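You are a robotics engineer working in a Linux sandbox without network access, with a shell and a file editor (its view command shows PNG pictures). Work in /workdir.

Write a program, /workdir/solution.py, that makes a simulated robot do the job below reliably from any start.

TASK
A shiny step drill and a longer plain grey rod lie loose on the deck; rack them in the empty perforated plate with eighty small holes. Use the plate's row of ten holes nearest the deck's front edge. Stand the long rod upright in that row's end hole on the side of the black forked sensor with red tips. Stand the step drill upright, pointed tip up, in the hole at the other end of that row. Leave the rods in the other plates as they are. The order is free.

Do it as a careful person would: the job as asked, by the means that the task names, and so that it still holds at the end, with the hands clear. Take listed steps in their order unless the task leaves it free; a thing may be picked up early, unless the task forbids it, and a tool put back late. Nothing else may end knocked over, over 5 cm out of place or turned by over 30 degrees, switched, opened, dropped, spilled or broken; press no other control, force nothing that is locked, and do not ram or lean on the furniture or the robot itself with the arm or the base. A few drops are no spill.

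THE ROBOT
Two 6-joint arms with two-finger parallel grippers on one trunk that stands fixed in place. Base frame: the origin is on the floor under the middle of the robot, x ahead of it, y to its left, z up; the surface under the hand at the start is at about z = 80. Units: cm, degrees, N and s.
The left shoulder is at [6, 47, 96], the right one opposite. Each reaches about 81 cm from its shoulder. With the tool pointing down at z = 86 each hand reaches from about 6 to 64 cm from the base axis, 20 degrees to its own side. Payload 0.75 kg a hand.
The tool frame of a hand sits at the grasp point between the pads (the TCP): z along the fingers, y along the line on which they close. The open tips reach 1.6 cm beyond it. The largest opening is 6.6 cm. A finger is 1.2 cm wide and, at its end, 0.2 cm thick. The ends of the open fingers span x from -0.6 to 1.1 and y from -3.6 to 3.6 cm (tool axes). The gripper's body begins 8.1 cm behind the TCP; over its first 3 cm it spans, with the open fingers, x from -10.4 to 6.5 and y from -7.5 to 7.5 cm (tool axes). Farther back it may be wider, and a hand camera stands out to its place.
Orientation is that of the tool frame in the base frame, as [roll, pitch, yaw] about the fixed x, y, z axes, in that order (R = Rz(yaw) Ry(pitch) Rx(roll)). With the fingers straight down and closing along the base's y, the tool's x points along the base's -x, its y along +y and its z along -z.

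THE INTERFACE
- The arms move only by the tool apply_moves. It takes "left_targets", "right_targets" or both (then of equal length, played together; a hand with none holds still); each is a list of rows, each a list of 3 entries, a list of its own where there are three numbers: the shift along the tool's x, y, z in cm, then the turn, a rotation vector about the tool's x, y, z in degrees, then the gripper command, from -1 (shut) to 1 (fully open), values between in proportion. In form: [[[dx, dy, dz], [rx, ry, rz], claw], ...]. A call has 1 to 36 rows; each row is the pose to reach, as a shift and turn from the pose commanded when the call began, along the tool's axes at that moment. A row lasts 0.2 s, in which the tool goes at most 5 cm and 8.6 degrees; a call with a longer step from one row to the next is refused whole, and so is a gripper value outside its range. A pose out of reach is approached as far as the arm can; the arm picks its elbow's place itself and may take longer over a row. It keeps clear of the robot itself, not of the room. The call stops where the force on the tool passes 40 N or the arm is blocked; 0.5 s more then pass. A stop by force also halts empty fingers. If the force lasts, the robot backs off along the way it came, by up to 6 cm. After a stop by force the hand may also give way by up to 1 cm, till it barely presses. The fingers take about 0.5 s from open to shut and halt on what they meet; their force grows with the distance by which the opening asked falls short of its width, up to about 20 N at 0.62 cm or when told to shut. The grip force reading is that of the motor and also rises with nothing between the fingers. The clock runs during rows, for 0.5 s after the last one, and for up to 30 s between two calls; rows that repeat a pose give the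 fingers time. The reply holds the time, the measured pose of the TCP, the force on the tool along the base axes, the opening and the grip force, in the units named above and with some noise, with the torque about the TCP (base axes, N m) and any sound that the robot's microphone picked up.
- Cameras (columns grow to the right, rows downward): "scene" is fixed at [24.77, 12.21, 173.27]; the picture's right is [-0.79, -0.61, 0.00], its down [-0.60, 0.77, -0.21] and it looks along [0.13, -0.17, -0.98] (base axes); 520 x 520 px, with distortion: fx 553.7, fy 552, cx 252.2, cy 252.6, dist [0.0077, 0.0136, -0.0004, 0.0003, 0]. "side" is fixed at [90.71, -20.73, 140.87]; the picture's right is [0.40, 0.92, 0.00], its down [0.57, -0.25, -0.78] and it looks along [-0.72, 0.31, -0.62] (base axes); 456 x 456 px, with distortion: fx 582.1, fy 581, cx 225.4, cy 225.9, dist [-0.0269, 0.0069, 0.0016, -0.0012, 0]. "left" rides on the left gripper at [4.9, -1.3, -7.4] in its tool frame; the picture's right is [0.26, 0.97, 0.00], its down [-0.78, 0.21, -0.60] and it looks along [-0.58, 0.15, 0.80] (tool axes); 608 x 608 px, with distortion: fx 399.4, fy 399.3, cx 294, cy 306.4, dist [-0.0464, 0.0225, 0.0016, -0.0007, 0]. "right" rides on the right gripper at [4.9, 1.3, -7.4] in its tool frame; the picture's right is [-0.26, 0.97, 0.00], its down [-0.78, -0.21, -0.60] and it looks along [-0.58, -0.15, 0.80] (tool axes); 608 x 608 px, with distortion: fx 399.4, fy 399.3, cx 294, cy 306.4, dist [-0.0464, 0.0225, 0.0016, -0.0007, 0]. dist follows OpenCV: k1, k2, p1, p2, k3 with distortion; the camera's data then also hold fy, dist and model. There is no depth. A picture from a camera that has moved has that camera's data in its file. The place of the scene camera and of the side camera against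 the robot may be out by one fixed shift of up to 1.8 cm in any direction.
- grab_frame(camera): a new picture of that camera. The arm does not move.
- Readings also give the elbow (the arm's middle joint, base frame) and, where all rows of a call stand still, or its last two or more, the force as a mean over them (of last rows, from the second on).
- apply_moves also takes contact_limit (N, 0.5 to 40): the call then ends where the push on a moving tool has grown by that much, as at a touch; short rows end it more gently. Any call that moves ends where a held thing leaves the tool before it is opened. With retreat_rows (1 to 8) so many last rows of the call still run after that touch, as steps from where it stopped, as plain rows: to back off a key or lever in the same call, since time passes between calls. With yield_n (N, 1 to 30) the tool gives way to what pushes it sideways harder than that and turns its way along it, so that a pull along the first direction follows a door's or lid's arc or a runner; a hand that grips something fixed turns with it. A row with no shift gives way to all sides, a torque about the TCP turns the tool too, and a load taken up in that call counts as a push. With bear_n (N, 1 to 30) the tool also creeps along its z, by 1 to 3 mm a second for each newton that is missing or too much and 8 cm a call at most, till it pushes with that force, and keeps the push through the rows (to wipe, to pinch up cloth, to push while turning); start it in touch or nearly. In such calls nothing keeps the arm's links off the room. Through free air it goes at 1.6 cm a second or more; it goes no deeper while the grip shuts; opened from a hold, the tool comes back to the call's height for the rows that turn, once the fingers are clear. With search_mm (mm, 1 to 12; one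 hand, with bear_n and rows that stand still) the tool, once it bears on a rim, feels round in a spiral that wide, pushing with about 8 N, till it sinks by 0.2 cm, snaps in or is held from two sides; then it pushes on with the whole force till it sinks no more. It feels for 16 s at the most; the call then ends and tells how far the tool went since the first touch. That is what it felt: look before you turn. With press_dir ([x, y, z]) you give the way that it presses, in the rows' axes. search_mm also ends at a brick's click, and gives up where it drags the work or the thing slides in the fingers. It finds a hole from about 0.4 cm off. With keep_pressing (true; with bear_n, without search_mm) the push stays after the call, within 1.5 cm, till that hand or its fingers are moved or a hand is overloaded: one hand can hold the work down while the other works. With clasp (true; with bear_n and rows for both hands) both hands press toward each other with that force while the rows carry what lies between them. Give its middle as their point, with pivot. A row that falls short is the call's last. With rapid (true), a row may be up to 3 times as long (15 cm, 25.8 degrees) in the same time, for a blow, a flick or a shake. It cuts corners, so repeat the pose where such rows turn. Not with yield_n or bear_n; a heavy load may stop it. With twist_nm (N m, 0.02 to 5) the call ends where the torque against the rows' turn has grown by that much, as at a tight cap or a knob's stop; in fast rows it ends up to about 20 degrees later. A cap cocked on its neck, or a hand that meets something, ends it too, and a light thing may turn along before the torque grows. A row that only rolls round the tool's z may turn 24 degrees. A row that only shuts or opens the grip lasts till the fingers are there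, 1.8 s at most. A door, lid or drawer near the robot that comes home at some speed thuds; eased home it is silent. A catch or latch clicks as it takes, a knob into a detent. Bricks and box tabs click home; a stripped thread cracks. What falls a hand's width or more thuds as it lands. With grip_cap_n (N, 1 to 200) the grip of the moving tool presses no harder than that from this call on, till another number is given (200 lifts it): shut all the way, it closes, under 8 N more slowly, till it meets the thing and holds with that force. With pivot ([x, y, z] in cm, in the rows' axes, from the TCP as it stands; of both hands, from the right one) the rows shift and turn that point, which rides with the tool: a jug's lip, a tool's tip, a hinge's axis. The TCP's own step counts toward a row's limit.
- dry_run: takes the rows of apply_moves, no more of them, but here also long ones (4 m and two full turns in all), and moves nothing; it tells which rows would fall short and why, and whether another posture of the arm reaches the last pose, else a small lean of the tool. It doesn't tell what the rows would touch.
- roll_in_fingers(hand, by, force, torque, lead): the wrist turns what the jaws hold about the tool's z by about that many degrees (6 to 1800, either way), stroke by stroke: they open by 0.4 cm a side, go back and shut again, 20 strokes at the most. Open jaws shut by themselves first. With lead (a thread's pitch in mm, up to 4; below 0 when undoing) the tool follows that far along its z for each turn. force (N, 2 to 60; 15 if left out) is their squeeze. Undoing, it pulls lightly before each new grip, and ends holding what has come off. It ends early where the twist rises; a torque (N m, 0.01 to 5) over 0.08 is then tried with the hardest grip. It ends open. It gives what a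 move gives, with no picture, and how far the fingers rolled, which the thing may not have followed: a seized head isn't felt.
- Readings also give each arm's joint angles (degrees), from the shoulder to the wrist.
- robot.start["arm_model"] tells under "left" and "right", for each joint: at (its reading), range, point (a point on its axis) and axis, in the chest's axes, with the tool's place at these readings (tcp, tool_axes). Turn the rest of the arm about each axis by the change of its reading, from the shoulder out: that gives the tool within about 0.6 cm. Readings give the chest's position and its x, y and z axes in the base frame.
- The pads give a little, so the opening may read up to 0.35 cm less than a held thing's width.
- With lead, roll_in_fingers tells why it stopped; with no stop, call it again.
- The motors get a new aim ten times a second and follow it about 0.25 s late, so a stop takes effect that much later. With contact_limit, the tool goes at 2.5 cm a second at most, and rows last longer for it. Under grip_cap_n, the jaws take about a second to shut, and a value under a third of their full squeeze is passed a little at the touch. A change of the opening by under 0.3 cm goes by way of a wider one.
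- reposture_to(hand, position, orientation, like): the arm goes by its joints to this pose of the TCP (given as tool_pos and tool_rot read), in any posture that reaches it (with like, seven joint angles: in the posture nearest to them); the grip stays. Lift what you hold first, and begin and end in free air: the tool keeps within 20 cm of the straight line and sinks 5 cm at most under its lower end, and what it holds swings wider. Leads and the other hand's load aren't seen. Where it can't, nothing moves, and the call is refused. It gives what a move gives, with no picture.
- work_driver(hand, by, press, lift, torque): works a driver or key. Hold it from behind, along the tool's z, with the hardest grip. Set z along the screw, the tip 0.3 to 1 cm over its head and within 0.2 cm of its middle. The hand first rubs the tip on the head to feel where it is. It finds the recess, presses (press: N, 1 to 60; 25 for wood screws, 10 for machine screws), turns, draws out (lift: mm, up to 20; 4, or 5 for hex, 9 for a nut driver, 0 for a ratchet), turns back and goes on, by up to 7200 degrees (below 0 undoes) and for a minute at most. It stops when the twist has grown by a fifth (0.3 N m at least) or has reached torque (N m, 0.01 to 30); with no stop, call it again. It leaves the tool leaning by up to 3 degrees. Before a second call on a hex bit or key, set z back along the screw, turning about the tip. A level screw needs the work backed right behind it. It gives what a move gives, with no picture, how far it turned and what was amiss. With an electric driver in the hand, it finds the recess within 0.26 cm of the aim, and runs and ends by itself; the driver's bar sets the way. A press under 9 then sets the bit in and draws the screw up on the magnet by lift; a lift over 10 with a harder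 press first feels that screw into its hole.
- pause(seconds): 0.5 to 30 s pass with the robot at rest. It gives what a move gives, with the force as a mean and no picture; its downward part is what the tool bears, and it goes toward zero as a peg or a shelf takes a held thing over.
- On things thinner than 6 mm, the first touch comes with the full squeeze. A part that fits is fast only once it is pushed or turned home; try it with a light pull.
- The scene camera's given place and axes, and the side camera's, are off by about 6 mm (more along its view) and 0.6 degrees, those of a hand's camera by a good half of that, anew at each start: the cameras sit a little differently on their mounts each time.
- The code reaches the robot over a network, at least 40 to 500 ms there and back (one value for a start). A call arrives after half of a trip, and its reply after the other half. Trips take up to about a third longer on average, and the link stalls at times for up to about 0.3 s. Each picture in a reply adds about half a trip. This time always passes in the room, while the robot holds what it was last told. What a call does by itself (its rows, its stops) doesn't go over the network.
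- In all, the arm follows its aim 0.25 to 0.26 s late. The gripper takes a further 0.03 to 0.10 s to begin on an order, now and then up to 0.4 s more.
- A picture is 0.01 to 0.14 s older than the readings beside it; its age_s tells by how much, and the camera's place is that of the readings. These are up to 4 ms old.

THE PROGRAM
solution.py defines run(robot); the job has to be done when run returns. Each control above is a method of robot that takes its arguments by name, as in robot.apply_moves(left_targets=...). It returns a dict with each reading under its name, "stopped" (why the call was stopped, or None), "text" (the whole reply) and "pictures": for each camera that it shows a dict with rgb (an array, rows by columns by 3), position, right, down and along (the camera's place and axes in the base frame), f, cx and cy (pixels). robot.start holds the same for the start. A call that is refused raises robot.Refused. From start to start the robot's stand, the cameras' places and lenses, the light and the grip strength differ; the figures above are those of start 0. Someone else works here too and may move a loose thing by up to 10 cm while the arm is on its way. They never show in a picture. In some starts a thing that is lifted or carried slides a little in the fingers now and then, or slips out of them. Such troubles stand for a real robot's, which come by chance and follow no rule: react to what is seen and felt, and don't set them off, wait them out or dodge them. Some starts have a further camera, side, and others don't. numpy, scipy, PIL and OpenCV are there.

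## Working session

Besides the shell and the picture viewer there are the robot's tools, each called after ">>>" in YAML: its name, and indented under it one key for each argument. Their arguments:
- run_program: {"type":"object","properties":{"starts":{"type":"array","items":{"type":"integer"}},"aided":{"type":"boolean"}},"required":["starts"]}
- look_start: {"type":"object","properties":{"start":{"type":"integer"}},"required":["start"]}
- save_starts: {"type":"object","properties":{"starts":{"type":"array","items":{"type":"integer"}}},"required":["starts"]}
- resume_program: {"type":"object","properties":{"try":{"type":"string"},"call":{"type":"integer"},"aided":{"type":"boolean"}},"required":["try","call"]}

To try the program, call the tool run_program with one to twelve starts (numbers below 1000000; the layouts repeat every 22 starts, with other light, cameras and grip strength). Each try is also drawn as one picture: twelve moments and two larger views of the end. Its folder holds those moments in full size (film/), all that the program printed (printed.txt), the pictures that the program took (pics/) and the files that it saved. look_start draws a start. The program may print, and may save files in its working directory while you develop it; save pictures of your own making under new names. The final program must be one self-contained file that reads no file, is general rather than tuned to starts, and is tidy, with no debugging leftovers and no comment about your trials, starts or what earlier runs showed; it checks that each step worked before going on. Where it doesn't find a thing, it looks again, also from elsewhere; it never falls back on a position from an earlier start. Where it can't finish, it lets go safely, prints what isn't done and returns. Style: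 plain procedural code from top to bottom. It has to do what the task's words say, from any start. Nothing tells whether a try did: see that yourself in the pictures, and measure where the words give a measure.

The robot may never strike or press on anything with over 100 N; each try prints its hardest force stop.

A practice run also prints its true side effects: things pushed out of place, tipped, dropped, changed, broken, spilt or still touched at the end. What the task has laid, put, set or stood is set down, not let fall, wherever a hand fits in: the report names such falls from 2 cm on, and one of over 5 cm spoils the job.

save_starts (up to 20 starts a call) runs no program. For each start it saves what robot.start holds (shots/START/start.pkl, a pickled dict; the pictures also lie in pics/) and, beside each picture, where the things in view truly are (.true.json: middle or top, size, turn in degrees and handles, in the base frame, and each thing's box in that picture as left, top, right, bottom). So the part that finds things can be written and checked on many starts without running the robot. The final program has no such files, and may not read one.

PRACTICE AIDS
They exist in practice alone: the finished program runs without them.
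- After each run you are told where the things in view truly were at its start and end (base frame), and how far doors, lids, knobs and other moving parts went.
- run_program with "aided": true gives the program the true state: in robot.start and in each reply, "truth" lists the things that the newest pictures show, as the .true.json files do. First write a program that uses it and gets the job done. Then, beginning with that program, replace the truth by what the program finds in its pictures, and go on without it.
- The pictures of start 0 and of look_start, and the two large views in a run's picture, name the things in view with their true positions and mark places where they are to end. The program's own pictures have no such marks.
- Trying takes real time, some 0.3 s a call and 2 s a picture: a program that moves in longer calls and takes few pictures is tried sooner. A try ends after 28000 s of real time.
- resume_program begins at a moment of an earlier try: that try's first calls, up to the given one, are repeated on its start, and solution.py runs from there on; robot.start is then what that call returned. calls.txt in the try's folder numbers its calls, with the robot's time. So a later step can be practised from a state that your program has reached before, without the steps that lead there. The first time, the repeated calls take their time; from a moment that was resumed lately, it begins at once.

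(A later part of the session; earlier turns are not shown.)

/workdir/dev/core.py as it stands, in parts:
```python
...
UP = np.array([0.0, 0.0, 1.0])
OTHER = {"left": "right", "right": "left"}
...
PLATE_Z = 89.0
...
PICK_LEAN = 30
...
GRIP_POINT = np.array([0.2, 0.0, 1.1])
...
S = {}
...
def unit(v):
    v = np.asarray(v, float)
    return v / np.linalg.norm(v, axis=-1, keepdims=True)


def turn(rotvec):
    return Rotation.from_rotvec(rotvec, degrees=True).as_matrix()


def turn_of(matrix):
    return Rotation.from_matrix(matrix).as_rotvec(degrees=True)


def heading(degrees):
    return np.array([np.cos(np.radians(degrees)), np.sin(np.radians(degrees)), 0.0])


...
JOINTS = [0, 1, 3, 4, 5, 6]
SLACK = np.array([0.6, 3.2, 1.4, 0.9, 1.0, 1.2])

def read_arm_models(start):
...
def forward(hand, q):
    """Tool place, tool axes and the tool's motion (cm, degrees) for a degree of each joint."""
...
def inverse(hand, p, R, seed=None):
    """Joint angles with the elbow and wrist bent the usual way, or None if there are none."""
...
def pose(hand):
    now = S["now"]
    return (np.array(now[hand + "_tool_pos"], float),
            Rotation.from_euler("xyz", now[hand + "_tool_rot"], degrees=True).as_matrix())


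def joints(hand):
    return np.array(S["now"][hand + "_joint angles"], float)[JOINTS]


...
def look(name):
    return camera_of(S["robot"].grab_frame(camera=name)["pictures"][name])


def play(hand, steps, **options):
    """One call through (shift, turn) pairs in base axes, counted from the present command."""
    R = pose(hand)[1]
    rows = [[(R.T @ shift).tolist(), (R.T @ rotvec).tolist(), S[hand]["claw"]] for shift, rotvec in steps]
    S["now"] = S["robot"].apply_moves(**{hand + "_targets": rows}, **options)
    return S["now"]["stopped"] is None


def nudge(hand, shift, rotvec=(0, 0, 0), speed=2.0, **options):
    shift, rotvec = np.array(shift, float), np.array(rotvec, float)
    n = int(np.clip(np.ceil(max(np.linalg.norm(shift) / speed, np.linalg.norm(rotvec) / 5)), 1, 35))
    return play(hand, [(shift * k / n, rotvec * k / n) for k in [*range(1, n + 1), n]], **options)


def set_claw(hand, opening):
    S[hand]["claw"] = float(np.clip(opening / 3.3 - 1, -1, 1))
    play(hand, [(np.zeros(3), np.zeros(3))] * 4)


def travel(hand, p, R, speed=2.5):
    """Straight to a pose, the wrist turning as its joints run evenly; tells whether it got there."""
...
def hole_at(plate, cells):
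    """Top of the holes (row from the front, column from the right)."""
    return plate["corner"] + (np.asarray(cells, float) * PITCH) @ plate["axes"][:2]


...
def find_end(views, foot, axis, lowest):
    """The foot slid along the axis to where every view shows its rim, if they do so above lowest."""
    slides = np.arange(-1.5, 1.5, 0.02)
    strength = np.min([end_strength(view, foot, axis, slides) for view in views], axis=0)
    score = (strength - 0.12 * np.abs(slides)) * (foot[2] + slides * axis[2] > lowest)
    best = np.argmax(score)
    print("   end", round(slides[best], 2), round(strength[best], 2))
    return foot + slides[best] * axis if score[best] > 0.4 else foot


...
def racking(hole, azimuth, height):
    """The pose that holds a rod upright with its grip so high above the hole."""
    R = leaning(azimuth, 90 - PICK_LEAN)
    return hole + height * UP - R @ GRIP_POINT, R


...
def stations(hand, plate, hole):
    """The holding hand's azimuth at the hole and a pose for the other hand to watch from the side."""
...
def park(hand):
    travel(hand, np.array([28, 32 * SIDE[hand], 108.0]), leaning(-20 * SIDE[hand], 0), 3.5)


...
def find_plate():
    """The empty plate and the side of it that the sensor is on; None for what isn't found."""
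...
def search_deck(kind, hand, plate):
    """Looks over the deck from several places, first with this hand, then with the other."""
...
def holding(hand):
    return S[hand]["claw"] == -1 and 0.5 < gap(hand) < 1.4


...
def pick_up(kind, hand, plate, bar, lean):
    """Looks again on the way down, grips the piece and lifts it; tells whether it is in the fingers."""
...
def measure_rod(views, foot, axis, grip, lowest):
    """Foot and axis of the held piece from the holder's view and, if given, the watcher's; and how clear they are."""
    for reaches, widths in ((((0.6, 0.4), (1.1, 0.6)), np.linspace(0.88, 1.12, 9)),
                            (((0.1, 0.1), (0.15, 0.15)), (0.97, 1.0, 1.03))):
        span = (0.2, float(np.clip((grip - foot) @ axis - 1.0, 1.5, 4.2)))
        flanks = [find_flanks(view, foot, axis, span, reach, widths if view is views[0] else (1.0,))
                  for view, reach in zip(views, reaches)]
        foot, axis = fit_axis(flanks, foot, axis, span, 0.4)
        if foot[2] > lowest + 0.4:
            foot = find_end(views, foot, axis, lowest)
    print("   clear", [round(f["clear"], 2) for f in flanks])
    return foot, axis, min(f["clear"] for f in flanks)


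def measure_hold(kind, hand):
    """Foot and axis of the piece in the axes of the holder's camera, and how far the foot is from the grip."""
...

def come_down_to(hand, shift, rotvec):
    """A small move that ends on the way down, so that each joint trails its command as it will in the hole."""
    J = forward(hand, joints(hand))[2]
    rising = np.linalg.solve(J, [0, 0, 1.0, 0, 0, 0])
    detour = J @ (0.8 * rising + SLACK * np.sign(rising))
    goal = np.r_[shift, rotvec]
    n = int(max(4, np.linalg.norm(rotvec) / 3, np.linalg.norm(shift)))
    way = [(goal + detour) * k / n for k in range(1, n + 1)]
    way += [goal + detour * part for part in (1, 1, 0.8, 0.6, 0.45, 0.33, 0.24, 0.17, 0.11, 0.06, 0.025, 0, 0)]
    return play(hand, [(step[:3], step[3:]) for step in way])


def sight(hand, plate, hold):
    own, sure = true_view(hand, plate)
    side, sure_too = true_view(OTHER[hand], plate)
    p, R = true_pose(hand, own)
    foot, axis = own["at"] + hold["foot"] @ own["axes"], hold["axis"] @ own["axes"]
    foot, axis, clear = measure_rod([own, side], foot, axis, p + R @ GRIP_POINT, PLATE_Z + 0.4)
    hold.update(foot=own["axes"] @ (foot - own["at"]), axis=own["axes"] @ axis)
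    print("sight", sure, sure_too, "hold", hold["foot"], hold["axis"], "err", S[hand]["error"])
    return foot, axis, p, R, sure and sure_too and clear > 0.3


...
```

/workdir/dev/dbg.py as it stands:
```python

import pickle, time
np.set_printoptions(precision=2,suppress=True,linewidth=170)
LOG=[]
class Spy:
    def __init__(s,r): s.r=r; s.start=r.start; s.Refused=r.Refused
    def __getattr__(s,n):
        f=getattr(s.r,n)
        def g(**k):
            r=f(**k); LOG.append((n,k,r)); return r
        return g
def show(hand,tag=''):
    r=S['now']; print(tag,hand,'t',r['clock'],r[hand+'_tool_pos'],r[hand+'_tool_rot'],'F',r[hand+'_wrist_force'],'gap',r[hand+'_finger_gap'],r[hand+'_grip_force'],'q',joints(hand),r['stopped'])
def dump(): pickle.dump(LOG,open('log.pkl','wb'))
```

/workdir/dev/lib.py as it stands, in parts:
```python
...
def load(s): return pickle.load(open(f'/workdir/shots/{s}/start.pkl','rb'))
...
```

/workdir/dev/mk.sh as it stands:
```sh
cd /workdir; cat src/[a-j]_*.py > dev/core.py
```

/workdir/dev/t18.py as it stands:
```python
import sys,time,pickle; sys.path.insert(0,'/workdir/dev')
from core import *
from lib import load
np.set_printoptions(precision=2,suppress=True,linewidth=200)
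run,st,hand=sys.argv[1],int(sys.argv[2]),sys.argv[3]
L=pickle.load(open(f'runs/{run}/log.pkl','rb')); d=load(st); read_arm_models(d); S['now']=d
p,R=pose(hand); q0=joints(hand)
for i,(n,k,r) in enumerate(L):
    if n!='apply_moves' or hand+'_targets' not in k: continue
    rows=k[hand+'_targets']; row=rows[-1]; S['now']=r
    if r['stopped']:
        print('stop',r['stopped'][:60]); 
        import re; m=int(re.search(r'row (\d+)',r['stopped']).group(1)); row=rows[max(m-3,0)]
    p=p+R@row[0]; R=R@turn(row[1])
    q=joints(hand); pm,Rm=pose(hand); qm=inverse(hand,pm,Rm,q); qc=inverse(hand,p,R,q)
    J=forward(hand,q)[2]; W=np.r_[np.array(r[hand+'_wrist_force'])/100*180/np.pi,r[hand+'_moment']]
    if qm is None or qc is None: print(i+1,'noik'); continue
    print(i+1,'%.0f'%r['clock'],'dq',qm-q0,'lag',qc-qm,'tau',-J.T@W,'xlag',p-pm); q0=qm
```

```bash
cd /workdir; grep -E "^(LINE| right|hover|picked|hold)" runs/008_start0/printed.txt | cut -c1-200; python3 dev/t18.py 008_start0 0 right | tail -16
```

```text
picked False right t 13.9 [31.84, -8.88, 86.7] [179.1, -29.7, -3.0] F [-4.6, -12.6, 3.3] gap 6.6 0.0 q [ 67.7  23.5 101.2 -37.   51.9 -86.7] None
picked True right t 43.5 [27.31, -0.25, 91.07] [178.5, -30.4, -20.7] F [0.8, 0.9, -9.5] gap 1.03 19.6 q [ 76.7  38.1  66.7 -30.3  82.4 -76.2] None
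hold [ 3.95 -0.25  4.29] [-0.88 -0.01 -0.48] 4.815442401606432
hover right t 59.7 [55.54, -7.43, 97.87] [-179.4, 59.7, 157.4] F [-19.6, -24.6, -2.3] gap 1.03 19.9 q [ 54.   52.4  40.7 -59.6  77.5  85.8] None
LINE [-0.58 -0.16  2.95] tilt [ 1.61 -2.48  0.  ] az -19.829345727027736 -22.841317926403462
 right t 59.7 [55.54, -7.43, 97.87] [-179.4, 59.7, 157.4] F [-19.6, -24.6, -2.3] gap 1.03 19.9 q [ 54.   52.4  40.7 -59.6  77.5  85.8] None
LINE [-0.02  0.38  2.01] tilt [-1.43 -1.13  0.  ] az -21.073622309930137 -22.841317926403462
 right t 64.3 [55.97, -7.09, 96.94] [174.7, 60.8, 149.4] F [-11.4, -14.1, -0.2] gap 1.03 19.6 q [ 54.1  56.   36.3 -60.8  78.9  89.4] None
LINE [-0.11 -0.05  0.83] tilt [-0.43 -0.35  0.  ] az -21.352044442939352 -22.841317926403462
 right t 68.9 [55.8, -7.36, 95.76] [176.0, 62.5, 150.6] F [-9.0, -8.4, 2.2] gap 1.03 20.3 q [ 54.4  55.4  40.6 -63.1  77.8  92.5] None
LINE [ 0.16 -0.01  0.57] tilt [ 0.95  1.39 -0.  ] az -21.749405263596778 -22.841317926403462
 right t 73.6 [55.98, -7.28, 95.52] [176.5, 63.1, 150.8] F [3.8, 8.4, 3.8] gap 1.03 20.4 q [ 54.4  56.7  39.  -63.7  78.2  92.2] None
LINE [-0.06 -0.02  0.23] tilt [ 0.1  -0.79  0.  ] az -21.646555189174347 -22.841317926403462
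 right t 78.2 [55.95, -7.35, 95.16] [177.0, 61.3, 151.4] F [-3.7, -1.9, 0.7] gap 1.03 19.8 q [ 54.1  56.3  39.3 -61.8  77.9  91.4] None
LINE [0.06 0.09 1.22] tilt [-0.34  0.27  0.  ] az -21.032517312278607 -22.841317926403462
 right t 82.8 [55.96, -7.28, 96.17] [175.1, 62.1, 149.9] F [-11.9, -16.1, 0.4] gap 1.03 19.8 q [ 54.2  55.6  39.4 -62.6  77.8  91.7] None
LINE [-0.04  0.02  0.61] tilt [-0.3  -0.79  0.  ] az -21.4631817323711 -22.841317926403462
 right t 87.4 [55.93, -7.31, 95.55] [176.5, 61.9, 151.1] F [-17.5, -23.1, -1.2] gap 1.03 19.7 q [ 54.2  56.1  39.3 -62.4  77.9  91.6] None
LINE [-0.02 -0.16  0.18] tilt [ 1.06  1.08 -0.  ] az -21.476174527633084 -22.841317926403462
 right t 92.1 [55.84, -7.43, 95.15] [176.8, 62.8, 151.4] F [7.2, 11.6, 1.7] gap 1.03 20.3 q [ 54.4  55.9  41.1 -63.6  77.5  93.1] None
28 48 dq [ -4.38   1.31 -10.36 -19.25   4.44 114.  ] lag [-0.28  1.26  0.66 -0.33 -0.42  1.08] tau [ 3.41 -1.07 -4.97 -1.13 -4.53 -0.  ] xlag [ 0.3  -0.15 -1.44]
29 50 dq [ -2.48   5.86  -9.64 -11.63   2.97  56.44] lag [-0.24  1.09  0.74 -0.58 -0.17  1.12] tau [ 4.57 -0.5  -4.19 -1.14 -5.27  0.01] xlag [ 0.29 -0.15 -1.26]
30 52 dq [-0.34  1.31 -0.16  0.38  0.13  0.41] lag [-0.29  1.12  0.88 -0.1  -0.26  0.8 ] tau [ 3.87 -0.51 -3.66 -0.7  -4.57  0.02] xlag [ 0.25 -0.2  -1.5 ]
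33 60 dq [-15.48   5.73  -5.61   1.12 -12.54  -8.66] lag [-0.08  1.05  0.7  -0.87 -0.51  0.76] tau [ 4.79 -0.98 -4.62 -0.73 -6.53 -0.03] xlag [ 0.19 -0.08 -1.27]
36 64 dq [ 0.14  3.71 -4.65 -1.17  1.58  3.42] lag [-0.14  0.54  2.   -1.37 -0.62  1.24] tau [ 2.42  0.09 -2.   -0.34 -3.43 -0.02] xlag [ 0.15 -0.36 -1.32]
39 69 dq [ 0.26 -0.57  4.32 -2.37 -1.26  3.14] lag [-0.23  1.17  1.13 -1.35 -0.39  1.01] tau [ 0.94  1.12 -0.96 -0.19 -2.64  0.01] xlag [ 0.25 -0.37 -1.49]
42 74 dq [ 0.01  1.22 -1.57 -0.53  0.51 -0.32] lag [-0.17  0.61  2.   -1.31 -0.7   1.22] tau [-2.34  2.16  2.12  0.49  1.44  0.01] xlag [ 0.14 -0.36 -1.41]
45 78 dq [-0.31 -0.28  0.16  1.87 -0.31 -0.81] lag [-0.15  0.32  1.6  -1.33 -0.45  1.02] tau [-0.19  0.25 -0.38 -0.19 -1.02 -0.03] xlag [ 0.15 -0.37 -0.86]
48 83 dq [ 0.14 -0.87  0.26 -0.77 -0.15  0.36] lag [-0.16  0.75  1.72 -1.24 -0.35  1.19] tau [ 3.34  0.29 -2.23 -0.42 -3.9  -0.05] xlag [ 0.12 -0.42 -1.42]
51 87 dq [-0.01  0.51  0.05  0.15  0.07 -0.1 ] lag [-0.17  0.46  2.16 -1.42 -0.56  1.54] tau [ 4.53 -0.77 -3.85 -0.8  -5.55 -0.06] xlag [ 0.12 -0.46 -1.32]
54 92 dq [ 0.15 -0.31  1.89 -1.22 -0.52  1.52] lag [-0.16  0.67  0.85 -1.15 -0.13  0.77] tau [-2.57  0.94  2.08  0.48  2.28  0.03] xlag [ 0.18 -0.33 -0.85]
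57 94 dq [-0.02  0.29 -0.08 -0.26 -0.07  0.49] lag [-0.15  0.66  1.35 -1.04 -0.36  0.95] tau [ 0.54  1.3  -0.33 -0.03 -1.72  0.01] xlag [ 0.11 -0.34 -1.17]
60 97 dq [-0.01 -0.07  0.18 -0.13 -0.16  0.16] lag [-0.14  1.    1.62 -1.06 -0.5   1.45] tau [ 3.68  1.46 -1.9  -0.1  -4.3  -0.01] xlag [ 0.08 -0.35 -1.68]
63 99 dq [ 0.03 -0.13  0.46 -0.5  -0.24  0.61] lag [-0.17  1.41  1.58 -0.71 -0.56  1.49] tau [-1.98  4.79  3.15  1.26  0.65  0.07] xlag [ 0.05 -0.35 -2.2 ]
stop stopped in row 3 (right hand): it sank and bears again, or i
66 116 dq [-0.18  1.2   0.21 -2.71 -2.25  2.13] lag [ 0.01  0.21  1.36  2.    1.69 -0.64] tau [-2.52  1.5   2.69  0.65  2.94 -0.06] xlag [-0.71 -0.73 -1.58]
```

```bash
cd /workdir; cat > dev/p3.py <<'E'
def run(robot):
    robot=Spy(robot); S['robot']=robot; S['now']=robot.start; read_arm_models(robot.start)
    def rep(tag):
        p,R=pose(hand); q=inverse(hand,p,R,joints(hand)); f=p+R@(GRIP_POINT+5*np.array([0.866,0,0.5]))
        print(tag,'q',q-q0,'foot',f-f0,'F',S['now'][hand+'_wrist_force'])
    try:
        park('left'); hand='right'
        p,R=racking(np.array([56.4,-7.2,89]),-22,5+4.0)
        travel(hand,p-12*heading(-22)+2*UP,R); travel(hand,p+2*UP,R); nudge(hand,-2*UP,speed=0.3)
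        p,R=pose(hand); q0=inverse(hand,p,R,joints(hand)); f0=p+R@(GRIP_POINT+5*np.array([0.866,0,0.5]))
        print(q0,np.linalg.solve(forward(hand,q0)[2],[0,0,-1,0,0,0]))
        for k in range(16): play(hand,[(-0.12*UP,np.zeros(3))]); rep('slow')
        for k in range(3): S['now']=robot.pause(seconds=2); rep('pause')
        for speed in (0.15,0.35,0.7,1.4):
            for k in range(4):
                n=int(round(4.2/speed)); nudge(hand,4.2*UP,speed=1.4)
                play(hand,[(-4.2*UP*i/n,np.zeros(3)) for i in range(1,n+1)]); rep('v%.2f'%speed)
    finally: dump()
E
cat dev/core.py dev/dbg.py dev/p3.py > solution.py; python3 -c "import solution"
```

```text
(no output)
```

>>> run_program:
  starts: [0]
  aided: true

```text
start 0: the program ran to its end; ended at 108 s after 55 calls; force stops 0; side effects: none; picture: runs/009_start0/film.png
truly, at the start (base frame, cm): long carbide rod middle [30.6, 10.0, 80.5], turned -90.0 degrees; plate D row 1 hole 1 top [56.2, 8.3, 86.5], turned -89.0 degrees; step drill middle [32.4, -8.0, 80.5], turned -90.0 degrees; plate D row 1 hole 10 top [56.4, -7.2, 86.5], turned -89.0 degrees; eighty-hole perforated plate middle [62.4, 0.6, 87.6], turned -89.0 degrees; jaws drawer middle [40.2, 23.5, 68.7], slid to 0.0 (shut 0.0, open 42.0); green start button middle [48.6, -38.5, 85.0], slid to -0.0 (shut 0.0, open 0.4)
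truly, at the end (base frame, cm): long carbide rod middle [30.6, 10.0, 80.5], turned -90.0 degrees; plate D row 1 hole 1 top [56.2, 8.3, 86.5], turned -89.0 degrees; step drill middle [32.4, -8.0, 80.5], turned -90.0 degrees; plate D row 1 hole 10 top [56.4, -7.2, 86.5], turned -89.0 degrees; eighty-hole perforated plate middle [62.4, 0.6, 87.6], turned -89.0 degrees; thin carbide rod middle [78.6, -5.9, 90.7], turned -154.0 degrees; thin carbide rod middle [78.6, -7.6, 90.7], turned -117.0 degrees; thin carbide rod middle [78.6, -4.2, 90.7], turned 169.0 degrees; thin carbide rod middle [78.7, -2.5, 90.7], turned 132.0 degrees; thin carbide rod middle [78.7, -0.8, 90.7], turned 95.0 degrees; thin carbide rod middle [78.7, 1.0, 90.7], turned 58.0 degrees; thin carbide rod middle [78.8, 2.7, 90.7], turned 21.0 degrees; thin carbide rod middle [78.8, 4.4, 90.7], turned -16.0 degrees; thin carbide rod middle [78.8, 6.1, 90.7], turned -53.0 degrees; thin carbide rod middle [78.8, 7.8, 90.7], turned -90.0 degrees; thin carbide rod middle [80.6, 7.8, 90.7], turned -90.0 degrees
truly, parts that move: jaws drawer slides from 0 (shut) to 420 (open) mm: 0 at the start, 0 to 0 on the way, 0 at the end; green start button slides from 0 (shut) to 4 (open) mm: -0 at the start, -0 to -0 on the way, -0 at the end
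 4.8, 4.9]
slow q [-0.01 -0.13  2.45 -0.45 -1.02  1.81] foot [-0.05 -0.12 -1.16] F [1.4, 3.8, 5.1]
slow q [-0.02  0.07  2.21 -0.44 -1.03  1.86] foot [-0.01 -0.07 -1.23] F [3.5, 6.0, 4.8]
slow q [-0.02 -0.11  2.74 -0.51 -1.31  2.17] foot [-0.02 -0.07 -1.33] F [2.8, 5.8, 5.3]
slow q [-0.03 -0.06  2.72 -0.51 -1.34  2.23] foot [-0.   -0.06 -1.36] F [3.4, 4.9, 5.3]
slow q [-0.02 -0.08  3.48 -0.67 -1.55  2.7 ] foot [-0.05 -0.14 -1.74] F [2.9, 5.3, 4.6]
slow q [-0.02 -0.14  3.65 -0.69 -1.72  2.85] foot [-0.04 -0.11 -1.77] F [4.0, 7.1, 6.2]
slow q [-0.03 -0.14  3.76 -0.71 -1.81  3.04] foot [-0.03 -0.1  -1.83] F [3.8, 7.0, 4.3]
slow q [-0.04  0.01  3.58 -0.71 -1.74  3.12] foot [-0.   -0.1  -1.89] F [3.3, 5.2, 5.3]
slow q [-0.04 -0.16  4.06 -0.77 -1.99  3.44] foot [-0.02 -0.09 -1.96] F [2.0, 4.0, 5.6]
pause q [-0.03  0.04  3.96 -0.8  -1.91  3.43] foot [-0.03 -0.1  -2.11] F [0.7, 2.1, 5.2]
pause q [-0.04  0.15  3.98 -0.82 -1.96  3.44] foot [-0.01 -0.11 -2.23] F [-1.0, 0.1, 3.6]
pause q [-0.05  0.08  4.22 -0.86 -2.02  3.49] foot [-0.02 -0.15 -2.29] F [-1.5, -2.1, 3.7]
v0.15 q [-0.05  0.29  3.12 -0.65 -1.95  2.95] foot [ 0.08  0.07 -1.93] F [1.5, 5.0, 6.3]
v0.15 q [-0.05  0.48  2.71 -0.61 -1.76  2.84] foot [ 0.1   0.08 -1.9 ] F [2.5, 4.8, 6.3]
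v0.15 q [-0.06  0.66  2.44 -0.59 -1.71  2.67] foot [ 0.13  0.09 -1.95] F [0.2, 1.0, 5.4]
v0.15 q [-0.07  0.97  1.88 -0.53 -1.72  2.53] foot [ 0.21  0.2  -1.96] F [2.6, 3.9, 6.4]
v0.35 q [-0.04  1.2   2.09 -0.54 -1.6   2.52] foot [ 0.12  0.11 -2.34] F [5.6, 8.2, 4.7]
v0.35 q [-0.04  1.27  1.02 -0.43 -1.3   2.06] foot [ 0.2   0.24 -1.82] F [1.8, 4.1, 5.9]
v0.35 q [-0.05  1.55  1.03 -0.38 -1.39  2.03] foot [ 0.21  0.24 -2.14] F [4.2, 7.1, 5.0]
v0.35 q [ 0.    1.74  0.59 -0.34 -1.22  1.84] foot [ 0.19  0.31 -2.1 ] F [4.6, 6.8, 4.5]
v0.70 q [-0.02  1.75  0.1  -0.34 -1.08  1.72] foot [ 0.26  0.34 -1.82] F [2.8, 4.3, 6.2]
v0.70 q [ 0.01  1.94 -0.09 -0.34 -1.06  1.74] foot [ 0.26  0.39 -1.92] F [2.3, 4.0, 5.2]
v0.70 q [ 0.02  2.08 -0.38 -0.31 -0.97  1.61] foot [ 0.27  0.42 -1.91] F [1.6, 3.4, 5.8]
v0.70 q [ 0.03  2.57 -0.05 -0.29 -1.07  1.6 ] foot [ 0.19  0.36 -2.64] F [8.0, 10.7, 3.6]
v1.40 q [ 0.05  2.71 -0.34 -0.27 -0.89  1.53] foot [ 0.18  0.37 -2.63] F [7.9, 11.1, 3.1]
v1.40 q [ 0.08  2.81 -1.13 -0.23 -0.61  1.26] foot [ 0.22  0.46 -2.29] F [5.0, 8.6, 4.2]
v1.40 q [ 0.09  2.84 -1.58 -0.14 -0.54  1.08] foot [ 0.25  0.54 -2.08] F [3.8, 5.2, 5.0]
v1.40 q [ 0.08  2.76 -0.14 -0.31 -1.07  1.72] foot [ 0.17  0.42 -2.79] F [7.7, 11.9, 3.5]
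```

```bash
cd /workdir; head -10 runs/009_start0/printed.txt | cut -c1-200; python3 - <<'E'
import pickle
L=pickle.load(open('/workdir/runs/009_start0/log.pkl','rb'))
for n,k,r in L[4:26]: print(r['clock'],r['right_joint angles'],r['right_tool_pos'],r['right_elbow'])
print(L[-1][2]['text'])
E
```

```text
[ 54.18  54.07  35.31 -59.39  78.1   83.03] [-0.   -0.05  2.01 -0.35 -1.    1.72]
slow q [ 0.01 -0.    0.86 -0.18 -0.17  0.52] foot [-0.05 -0.11 -0.45] F [3.7, 7.4, 5.4]
slow q [-0.   -0.23  1.38 -0.21 -0.5   0.71] foot [-0.05 -0.1  -0.49] F [3.5, 7.4, 5.0]
slow q [-0.   -0.1   1.92 -0.27 -0.6   1.14] foot [-0.1  -0.17 -0.94] F [6.7, 9.8, 4.3]
slow q [-0.02 -0.13  2.14 -0.29 -0.82  1.35] foot [-0.08 -0.14 -1.02] F [4.4, 7.6, 5.2]
slow q [-0.   -0.08  2.18 -0.41 -0.88  1.56] foot [-0.05 -0.11 -1.06] F [5.3, 8.2, 5.3]
slow q [-0.   -0.05  2.17 -0.41 -0.91  1.63] foot [-0.04 -0.1  -1.09] F [3.9, 8.2, 5.4]
slow q [-0.   -0.04  2.23 -0.43 -0.95  1.69] foot [-0.04 -0.1  -1.13] F [2.5, 4.8, 4.9]
slow q [-0.01 -0.13  2.45 -0.45 -1.02  1.81] foot [-0.05 -0.12 -1.16] F [1.4, 3.8, 5.1]
slow q [-0.02  0.07  2.21 -0.44 -1.03  1.86] foot [-0.01 -0.07 -1.23] F [3.5, 6.0, 4.8]
10.8 [54.2, 54.1, 0.0, 36.2, -59.5, 77.9, 83.5] [55.9, -6.63, 98.77] [22.29, -24.49, 108.79]
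11.7 [54.2, 54.1, 0.0, 36.2, -59.5, 77.8, 83.6] [55.9, -6.62, 98.73] [22.29, -24.49, 108.79]
12.5 [54.2, 54.0, 0.0, 37.1, -59.7, 77.5, 84.2] [55.87, -6.67, 98.28] [22.29, -24.49, 108.79]
13.4 [54.2, 54.0, 0.0, 37.2, -59.7, 77.4, 84.3] [55.89, -6.65, 98.2] [22.29, -24.49, 108.79]
14.2 [54.2, 54.0, 0.0, 37.3, -59.7, 77.3, 84.5] [55.9, -6.63, 98.16] [22.29, -24.49, 108.79]
15.1 [54.2, 54.0, 0.0, 37.5, -59.8, 77.2, 84.7] [55.91, -6.62, 98.13] [22.29, -24.49, 108.79]
15.9 [54.2, 54.0, 0.0, 37.5, -59.8, 77.2, 84.7] [55.91, -6.62, 98.09] [22.29, -24.49, 108.79]
16.8 [54.2, 54.0, 0.0, 37.5, -59.8, 77.1, 84.7] [55.9, -6.64, 98.06] [22.29, -24.49, 108.79]
17.6 [54.2, 54.1, 0.0, 37.7, -59.8, 77.0, 84.9] [55.94, -6.6, 97.99] [22.29, -24.49, 108.79]
18.4 [54.2, 54.1, 0.0, 37.8, -59.9, 76.9, 85.1] [55.93, -6.61, 97.89] [22.29, -24.49, 108.79]
19.3 [54.2, 54.1, 0.0, 37.9, -59.9, 76.8, 85.2] [55.94, -6.6, 97.86] [22.29, -24.49, 108.79]
20.4 [54.2, 54.0, 0.0, 38.7, -60.0, 76.6, 85.7] [55.9, -6.66, 97.48] [22.29, -24.49, 108.79]
21.3 [54.2, 54.0, 0.0, 38.7, -60.0, 76.5, 85.8] [55.91, -6.64, 97.45] [22.29, -24.49, 108.79]
22.1 [54.2, 54.1, 0.0, 38.8, -60.1, 76.4, 86.0] [55.92, -6.64, 97.39] [22.29, -24.49, 108.79]
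23.0 [54.2, 54.1, 0.0, 38.9, -60.1, 76.3, 86.2] [55.94, -6.64, 97.33] [22.29, -24.49, 108.79]
23.9 [54.2, 54.1, 0.0, 39.1, -60.2, 76.2, 86.4] [55.92, -6.64, 97.26] [22.29, -24.49, 108.79]
26.6 [54.1, 54.1, 0.0, 39.2, -60.2, 76.2, 86.4] [55.92, -6.64, 97.11] [22.29, -24.49, 108.79]
29.2 [54.1, 54.2, 0.0, 39.3, -60.2, 76.1, 86.4] [55.94, -6.64, 96.99] [22.29, -24.5, 108.7]
31.9 [54.1, 54.2, 0.0, 39.3, -60.2, 76.1, 86.4] [55.93, -6.67, 96.93] [22.29, -24.5, 108.7]
33.5 [54.1, 54.8, 0.0, 33.3, -59.0, 79.3, 80.2] [55.93, -6.65, 99.48] [22.41, -24.39, 108.4]
39.7 [54.1, 54.3, 0.0, 38.5, -60.0, 76.1, 86.0] [56.02, -6.49, 97.29] [22.28, -24.4, 108.7]
41.4 [54.1, 55.1, 0.0, 30.9, -58.8, 80.0, 79.1] [56.05, -6.53, 100.46] [22.41, -24.3, 108.32]
clock: 107.8
left_tool_pos: [27.95, 32.03, 108.03]
left_tool_rot: [-179.5, 0.1, 160.1]
left_wrist_force: [0.2, -0.1, 0.8]
left_moment: [0.03, -0.02, 0.02]
left_finger_gap: 6.6
left_grip_force: 0.1
left_joint angles: [34.0, -17.7, 0.0, 104.6, 0.5, 93.0, 14.1]
left_elbow: [3.1, 48.89, 126.4]
right_tool_pos: [56.15, -6.08, 96.43]
right_tool_rot: [179.9, 60.1, 158.0]
right_wrist_force: [7.7, 11.9, 3.5]
right_moment: [-0.13, 0.19, -0.35]
right_finger_gap: 6.6
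right_grip_force: 0.1
right_joint angles: [54.3, 57.0, 0.0, 34.8, -59.7, 77.2, 84.6]
right_elbow: [22.59, -23.91, 107.39]
right joints allow a turn about the tool's z of: [90.0, -260.0]
chest position: [0.01, 0.01, 96.01]
chest axes: [[1.0, 0.0, 0.0], [0.0, 1.0, 0.0], [0.0, 0.0, 1.0]]
```

```bash
cd /workdir; cat > dev/p3.py <<'E'
def run(robot):
    robot=Spy(robot); S['robot']=robot; S['now']=robot.start; read_arm_models(robot.start)
    F=GRIP_POINT+5*np.array([0.866,0,0.5])
    def jog(dq):
        q=joints(hand); (p0,R0,_),(p1,R1,_)=forward(hand,q),forward(hand,q+dq)
        S['now']=robot.apply_moves(**{hand+'_targets':[[(R0.T@(p1-p0)).tolist(),turn_of(R0.T@R1).tolist(),1]]})
    try:
        park('left'); hand='right'
        p,R=racking(np.array([56.4,-7.2,89]),-22,5+6.0)
        travel(hand,p-12*heading(-22)+2*UP,R); p=p-[1,2,0]; travel(hand,p+2*UP,R); nudge(hand,-2*UP,speed=0.3)
        S['now']=robot.pause(seconds=5)
        for j,step,n in ((1,0.15,18),(0,0.03,14),(4,0.08,14),(2,0.12,14),(3,0.1,14)):
            for sign in (1,-1):
                p,R=pose(hand); f0=p+R@F; q0=joints(hand); out=[]
                J=forward(hand,q0)[2][:,j]; v=J[:3]+np.cross(np.radians(J[3:]),R@F)
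                for k in range(n):
                    jog(sign*step*np.eye(6)[j]); p,R=pose(hand); d=p+R@F-f0
                    a=d@v/(v@v); out.append('%.2f(%.0f)'%(sign*a,100*np.linalg.norm(d-a*v)))
                print('joint',j,'step',sign*step,'v',v,'dq',joints(hand)-q0); print('   ',' '.join(out))
    finally: dump()
E
cat dev/core.py dev/dbg.py dev/p3.py > solution.py; python3 -c "import solution"
```

```text
(no output)
```

>>> run_program:
  starts: [0]
  aided: true

```text
start 0: the program ran to its end; ended at 143 s after 154 calls; force stops 0; side effects: none; picture: runs/010_start0/film.png
truly, at the start (base frame, cm): long carbide rod middle [30.6, 10.0, 80.5], turned -90.0 degrees; plate D row 1 hole 1 top [56.2, 8.3, 86.5], turned -89.0 degrees; step drill middle [32.4, -8.0, 80.5], turned -90.0 degrees; plate D row 1 hole 10 top [56.4, -7.2, 86.5], turned -89.0 degrees; eighty-hole perforated plate middle [62.4, 0.6, 87.6], turned -89.0 degrees; jaws drawer middle [40.2, 23.5, 68.7], slid to 0.0 (shut 0.0, open 42.0); green start button middle [48.6, -38.5, 85.0], slid to -0.0 (shut 0.0, open 0.4)
truly, at the end (base frame, cm): long carbide rod middle [30.6, 10.0, 80.5], turned -90.0 degrees; plate D row 1 hole 1 top [56.2, 8.3, 86.5], turned -89.0 degrees; step drill middle [32.4, -8.0, 80.5], turned -90.0 degrees; plate D row 1 hole 10 top [56.4, -7.2, 86.5], turned -89.0 degrees; eighty-hole perforated plate middle [62.4, 0.6, 87.6], turned -89.0 degrees; thin carbide rod middle [78.6, -7.6, 90.7], turned -117.0 degrees; thin carbide rod middle [78.6, -5.9, 90.7], turned -154.0 degrees; thin carbide rod middle [78.6, -4.2, 90.7], turned 169.0 degrees; thin carbide rod middle [78.7, -2.5, 90.7], turned 132.0 degrees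; thin carbide rod middle [78.7, -0.8, 90.7], turned 95.0 degrees; thin carbide rod middle [78.7, 1.0, 90.7], turned 58.0 degrees; thin carbide rod middle [78.8, 2.7, 90.7], turned 21.0 degrees; thin carbide rod middle [78.8, 4.4, 90.7], turned -16.0 degrees; thin carbide rod middle [78.8, 6.1, 90.7], turned -53.0 degrees; thin carbide rod middle [78.8, 7.8, 90.7], turned -90.0 degrees; thin carbide rod middle [80.6, 7.8, 90.7], turned -90.0 degrees
truly, parts that move: jaws drawer slides from 0 (shut) to 420 (open) mm: 0 at the start, 0 to 0 on the way, 0 at the end; green start button slides from 0 (shut) to 4 (open) mm: -0 at the start, -0 to -0 on the way, -0 at the end
joint 1 step 0.15 v [-0.01 -0.02 -1.05] dq [-0.1  0.7  0.4  0.   0.   0.2]
    0.12(3) 0.28(7) 0.26(8) 0.23(8) 0.23(11) 0.22(11) 0.21(11) 0.21(10) 0.18(10) 0.15(8) 0.16(8) 0.18(7) 0.34(6) 0.38(6) 0.61(4) 0.71(4) 0.87(6) 0.93(6)
joint 1 step -0.15 v [-0.02 -0.03 -1.04] dq [ 0.  -0.1  0.2  0.   0.   0. ]
    -0.02(1) -0.04(1) -0.05(3) -0.06(4) -0.08(4) -0.09(4) -0.08(5) -0.05(3) -0.05(3) -0.04(4) -0.07(8) -0.05(8) -0.03(8) -0.01(7) -0.08(9) -0.06(9) -0.02(10) 0.02(8)
joint 0 step 0.03 v [-0.66  0.87  0.  ] dq [ 0.3 -0.3 -0.5  0.1  0.1 -0.3]
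    0.00(2) -0.01(6) -0.01(11) 0.03(17) 0.04(21) 0.04(26) 0.09(40) 0.10(45) 0.17(49) 0.18(52) 0.18(54) 0.20(54) 0.22(55) 0.27(56)
joint 0 step -0.03 v [-0.66  0.86  0.  ] dq [-0.1 -0.2 -0.1  0.1  0.1 -0.1]
    -0.01(4) -0.06(8) -0.07(11) -0.07(13) -0.05(15) -0.05(16) -0.06(9) -0.05(9) -0.01(7) 0.01(7) 0.04(30) 0.05(31) 0.05(33) 0.07(33)
joint 4 step 0.08 v [-0.17 -0.38 -0.02] dq [-0.1 -0.3  0.6 -0.3  0.5  0.6]
    0.01(1) 0.07(9) 0.09(10) 0.13(11) 0.34(22) 0.32(23) 0.54(15) 0.56(15) 0.61(15) 0.73(19) 0.75(19) 1.01(18) 1.00(17) 1.02(17)
joint 4 step -0.08 v [-0.17 -0.37 -0.01] dq [ 0.  -0.1 -0.3  0.1 -0.6 -0.1]
    -0.04(1) -0.05(2) -0.04(5) 0.04(10) 0.05(13) 0.14(16) 0.18(19) 0.59(28) 0.60(29) 0.61(32) 0.67(31) 0.67(34) 0.93(29) 0.91(28)
joint 2 step 0.12 v [-0.19 -0.26 -0.6 ] dq [ 0.  -0.2  2.2 -0.1 -0.4  0.3]
    0.00(0) 0.13(1) 0.11(2) 0.21(3) 0.23(6) 0.24(8) 0.25(9) 0.70(7) 0.91(6) 0.95(9) 1.34(4) 1.35(2) 1.76(3) 1.74(4)
joint 2 step -0.12 v [-0.2  -0.27 -0.59] dq [-0.1 -0.1 -1.7  0.1  0.3 -0.3]
    0.02(1) 0.03(5) 0.07(4) 0.09(4) 0.20(5) 0.60(6) 0.61(5) 0.71(8) 0.89(8) 0.92(9) 1.24(9) 1.29(10) 1.53(16) 1.56(17)
joint 3 step 0.1 v [-0.23  0.14 -0.31] dq [ 0.1 -0.1 -0.2  1.1  0.   0. ]
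    -0.02(1) -0.04(3) -0.02(3) 0.10(4) 0.06(5) 0.16(6) 0.13(8) 0.17(10) 0.13(11) 0.19(12) 0.18(13) 0.72(15) 0.70(17) 0.68(18)
joint 3 step -0.1 v [-0.23  0.14 -0.3 ] dq [ 0.   0.  -0.2 -1.2  0.  -0.1]
    0.02(1) 0.03(2) 0.15(8) 0.21(9) 0.22(10) 0.24(11) 0.32(11) 0.86(11) 0.84(11) 0.88(12) 0.89(13) 0.94(13) 1.46(15) 1.57(16)
```

```bash
cd /workdir; python3 - <<'E'
s=open('src/j_rack.py').read()
old=s[s.index("def come_down_to"):s.index("def sight")]
new='''def come_down_to(hand, shift, rotvec):
    """A small move that ends on the way down, so that each joint trails its command alike each time."""
    J = forward(hand, joints(hand))[2]
    rising = np.linalg.solve(J, [0, 0, 1.0, 0, 0, 0])
    sense = np.r_[1, np.sign(J[2, 1]), np.sign(rising[2:])]
    goal, detour = np.r_[shift, rotvec], J @ (0.7 * rising + SLACK * sense)
    n = int(max(3, np.linalg.norm(rotvec) / 3, np.linalg.norm(shift)))
    way = [(goal + detour) * k / n for k in range(1, n + 1)]
    way += [goal + detour * part for part in (1, 0.85, 0.7, 0.55, 0.4, 0.28, 0.17, 0.08, 0)]
    return play(hand, [(step[:3], step[3:]) for step in way])


'''
s=s.replace(old,new); s=s.replace('''    print("   clear", [round(f["clear"], 2) for f in flanks])\n''','')
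s=s.replace('''    print("sight", sure, sure_too, "hold", hold["foot"], hold["axis"], "err", S[hand]["error"])''','''    print("    sight", sure, sure_too, "clear %.2f hold" % clear, hold["foot"], hold["axis"], end=" ")''')
open('src/j_rack.py','w').write(s)
s=open('src/f_rod.py').read()
s=s.replace('''    print("   end", round(slides[best], 2), round(strength[best], 2))\n''','')
open('src/f_rod.py','w').write(s)
s=open('src/d_arm.py').read()
s=s.replace("SLACK = np.array([0.6, 3.2, 1.4, 0.9, 1.0, 1.2])","SLACK = np.array([0.5, 2.6, 1.2, 0.9, 0.9, 1.0])")
open('src/d_arm.py','w').write(s)
E
cat > dev/p2.py <<'E'
def tr(kind):
    for n,k,r in LOG[::-1]:
        for t in r.get('truth') or []:
            if t['name']=={'drill':'step drill','rod':'long carbide rod'}[kind]: return t['centre'],t['tilt']
def run(robot):
    robot=Spy(robot); S['robot']=robot; S['now']=robot.start; read_arm_models(robot.start)
    try:
        plate,side=find_plate(); print(plate['corner'],side)
        for kind,hand in (('drill',OTHER[side]),('rod',side)):
            hole=hole_at(plate,(0,9 if hand=='left' else 0))
            az,watch=stations(hand,plate,hole)
            for k in range(3):
                bar=search_deck(kind,hand,plate)
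                if kind=='rod' and bar['to_foot'][0]<0: bar['to_foot']*=-1
                ok=pick_up(kind,hand,plate,bar,PICK_LEAN); show(hand,'picked %s'%ok)
                if ok: break
            hold=measure_hold(kind,hand)
            p,R=racking(hole,az,hold['free']+3.0)
            travel(hand,p-15*heading(az)+2*UP,R); show(hand,'staged')
            travel(OTHER[hand],*watch); show(OTHER[hand],'watch')
            travel(hand,p,R,1.5); show(hand,'hover')
            if not holding(hand): return
            S['left']['error']=S['right']['error']=None
            fw=heading(az); A=np.array([fw,np.cross(UP,fw),UP])
            def see(tag):
                foot, axis, p, R, sure = sight(hand, plate, hold)
                print('\n'+tag, A@(foot - hole), "lean", np.degrees(A@axis)[:2], 'F',S['now'][hand+'_wrist_force'], tr(kind))
                return foot,axis,p
            lean=unit(UP+0.09*fw)
            foot,axis,p=see('FIRST')
            for trial,across in enumerate((0,0.1,-0.1,0)):
                aim=hole-0.12*fw+across*A[1]
                for k in range(5):
                    tilt = np.degrees(np.cross(axis, lean))
                    come_down_to(hand, aim + (1.6 if trial+k==0 else 0.8) * UP - foot + (turn(tilt) - np.eye(3)) @ (p - foot), tilt)
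                    foot,axis,p=see('LINE')
                    if np.linalg.norm((foot-aim)[:2])<0.07 and foot[2]<PLATE_Z+1.3: break
                nudge(hand,(hole[2]-0.3-foot[2])*UP,speed=0.3); foot,axis,p=see('DOWN')
                for k in range(4):
                    if foot[2]<PLATE_Z-0.25 or not holding(hand): break
                    d=(hole+0.05*fw-foot)*[1,1,0]
                    nudge(hand,d-(0.35 if k<2 else 0.1)*UP,speed=0.12); foot,axis,p=see('FEEL')
                print('RESULT',trial,foot[2]<PLATE_Z-0.25)
                if not holding(hand): return
                if trial<3: nudge(hand,3.2*UP,speed=0.5); foot,axis,p=see('OUT')
            if foot[2]>PLATE_Z-0.25: return
            for k in range(5):
                tilt = np.degrees(np.cross(axis, UP)); mouth=foot+axis*(PLATE_Z-foot[2])/axis[2]
                nudge(hand,(hole-mouth)+(turn(tilt) - np.eye(3)) @ (p - mouth)-0.6*UP,tilt,speed=0.15); foot,axis,p=see('SINK')
                if foot[2]<PLATE_Z-2.25: break
            if foot[2]>PLATE_Z-1: return
            set_claw(hand,3.0); show(hand,'open'); look(hand); look(OTHER[hand])
            nudge(hand,-6*heading(az)+4*UP,speed=0.8); show(hand,'back'); look(hand); look(OTHER[hand]); print(tr(kind))
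            nudge(hand,-6*heading(az)+6*UP); set_claw(hand,6.6)
            park(OTHER[hand]); park(hand)
    finally: dump()
E
sh dev/mk.sh; cat dev/core.py dev/dbg.py dev/p2.py > solution.py; python3 -c "import solution"
```

```text
(no output)
```

>>> run_program:
  starts: [0]
  aided: true

```text
start 0: the program ran to its end; ended at 311 s after 252 calls; force stops 0; side effects: none; picture: runs/011_start0/film.png
truly, at the start (base frame, cm): long carbide rod middle [30.6, 10.0, 80.5], turned -90.0 degrees; plate D row 1 hole 1 top [56.2, 8.3, 86.5], turned -89.0 degrees; step drill middle [32.4, -8.0, 80.5], turned -90.0 degrees; plate D row 1 hole 10 top [56.4, -7.2, 86.5], turned -89.0 degrees; eighty-hole perforated plate middle [62.4, 0.6, 87.6], turned -89.0 degrees; jaws drawer middle [40.2, 23.5, 68.7], slid to 0.0 (shut 0.0, open 42.0); green start button middle [48.6, -38.5, 85.0], slid to -0.0 (shut 0.0, open 0.4)
truly, at the end (base frame, cm): long carbide rod middle [56.2, 8.3, 92.4], turned 83.0 degrees; plate D row 1 hole 1 top [56.2, 8.3, 86.5], turned -89.0 degrees; step drill middle [56.4, -7.2, 90.6], turned -1.0 degrees; plate D row 1 hole 10 top [56.4, -7.2, 86.5], turned -89.0 degrees; green start button middle [48.6, -38.5, 85.0], slid to -0.0 (shut 0.0, open 0.4); black stop button middle [48.6, -43.5, 85.0], slid to -0.0 (shut 0.0, open 0.4); blue count clear button middle [48.6, -48.5, 85.0], slid to -0.0 (shut 0.0, open 0.4); cell light switch middle [48.2, -55.6, 85.2], turned to 90.0 degrees (shut 0.0, open 90.0); jaws drawer middle [40.2, 23.5, 68.7], slid to 0.0 (shut 0.0, open 42.0)
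truly, parts that move: jaws drawer slides from 0 (shut) to 420 (open) mm: 0 at the start, 0 to 0 on the way, 0 at the end; green start button slides from 0 (shut) to 4 (open) mm: -0 at the start, -0 to -0 on the way, -0 at the end; black stop button slides from 0 (shut) to 4 (open) mm: -0 at the start, -0 to -0 on the way, -0 at the end; blue count clear button slides from 0 (shut) to 4 (open) mm: -0 at the start, -0 to -0 on the way, -0 at the end; cell light switch turns from 0 (shut) to 90 (open) degrees: 90 at the start, 90 to 90 on the way, 90 at the end; narrow cupboard door turns from 0 (shut) to 100 (open) degrees: 0 at the start, 0 to 0 on the way, 0 at the end; collets drawer slides from 0 (shut) to 420 (open) mm: 0 at the start, 0 to 0 on the way, 0 at the end; console emergency stop slides from 0 (shut) to 8 (open) mm: 0 at the start, 0 to 0 on the way, 0 at the end
7  0.31] F [1.0, -1.9, 6.2] ([56.9, 8.3, 94.9], 6)
    sight True True clear 0.74 hold [ 1.32 -6.85  9.85] [-0.21  0.98  0.01] 
FEEL [-0.06  0.07 -0.58] lean [6.61 0.11] F [0.5, -0.6, 3.4] ([56.9, 8.2, 94.2], 7)
RESULT 1 True
    sight True True clear 0.78 hold [ 1.24 -6.87 10.2 ] [-0.2   0.98 -0.05] 
OUT [-0.07  0.11  0.12] lean [ 4.47 -0.61] F [-4.2, 3.1, -9.4] ([56.7, 8.3, 94.9], 4)
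    sight True True clear 0.82 hold [ 1.24 -6.91 10.23] [-0.19  0.98 -0.05] 
LINE [ 0.19 -0.22  3.06] lean [3.53 1.05] F [-7.1, 6.6, -0.6] ([56.8, 8.1, 97.9], 3)
    sight True True clear 0.79 hold [ 1.26 -6.93 10.29] [-0.2   0.98 -0.08] 
LINE [0.   0.04 0.94] lean [ 3.45 -0.68] F [2.5, -2.3, 4.7] ([56.7, 8.2, 95.8], 5)
    sight True True clear 0.84 hold [ 1.26 -6.93 10.29] [-0.2   0.98 -0.08] 
LINE [-0.07 -0.12  0.78] lean [5.02 0.1 ] F [2.4, -3.2, 5.2] ([56.8, 8.1, 95.6], 6)
    sight True True clear 0.78 hold [ 1.26 -6.94 10.22] [-0.2   0.98 -0.05] 
DOWN [-0.11  0.03 -0.32] lean [6.39 0.2 ] F [2.8, -2.9, 3.9] ([56.8, 8.2, 94.5], 6)
RESULT 2 True
    sight True True clear 0.82 hold [ 1.23 -7.   10.56] [-0.19  0.97 -0.12] 
OUT [-0.06  0.19  0.89] lean [ 4.01 -0.98] F [-8.9, 8.2, -7.9] ([56.7, 8.3, 95.8], 5)
    sight True True clear 0.82 hold [ 1.24 -6.99 10.53] [-0.19  0.98 -0.11] 
LINE [-0.01 -0.12  2.44] lean [4.65 0.89] F [-4.1, 2.3, 1.0] ([56.7, 8.2, 97.3], 5)
    sight True True clear 0.79 hold [ 1.24 -7.   10.57] [-0.19  0.97 -0.13] 
LINE [-0.03  0.02  0.93] lean [ 4.03 -0.12] F [2.0, -2.6, 4.2] ([56.7, 8.2, 95.8], 5)
    sight True True clear 0.76 hold [ 1.24 -7.   10.58] [-0.19  0.97 -0.13] 
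LINE [-0.1  -0.03  0.77] lean [ 5.25 -0.02] F [2.1, -3.6, 4.8] ([56.8, 8.2, 95.6], 7)
    sight True True clear 0.86 hold [ 1.25 -7.02 10.46] [-0.19  0.98 -0.1 ] 
DOWN [-0.08 -0.05 -0.04] lean [6.45 0.16] F [2.4, -3.5, 6.8] ([56.9, 8.1, 94.8], 7)
    sight True True clear 0.76 hold [ 1.25 -7.02 10.43] [-0.19  0.98 -0.09] 
FEEL [-0.11  0.04 -0.63] lean [7.42 0.09] F [-1.0, -0.1, 3.9] ([56.9, 8.2, 94.2], 7)
RESULT 3 True
    sight True True clear 0.43 hold [ 1.34 -7.02 10.2 ] [-0.21  0.98 -0.04] 
SINK [-0.13  0.07 -2.26] lean [ 3.64 -0.49] F [11.6, -9.6, 0.4] ([56.5, 8.3, 92.6], 3)
open left t 295.9 [56.12, 9.88, 92.59] [180.0, 45.3, 169.6] F [-3.7, 5.9, -0.6] gap 3.05 0.2 q [ 43.7  34.7  76.1 -41.   36.5  59.7] None
back left t 299.2 [50.05, 10.86, 95.88] [179.6, 45.1, 168.8] F [13.9, -12.9, -2.6] gap 3.05 0.1 q [ 48.   23.2  88.8 -44.   38.2  65.1] None
([56.2, 8.3, 92.4], 0)
```

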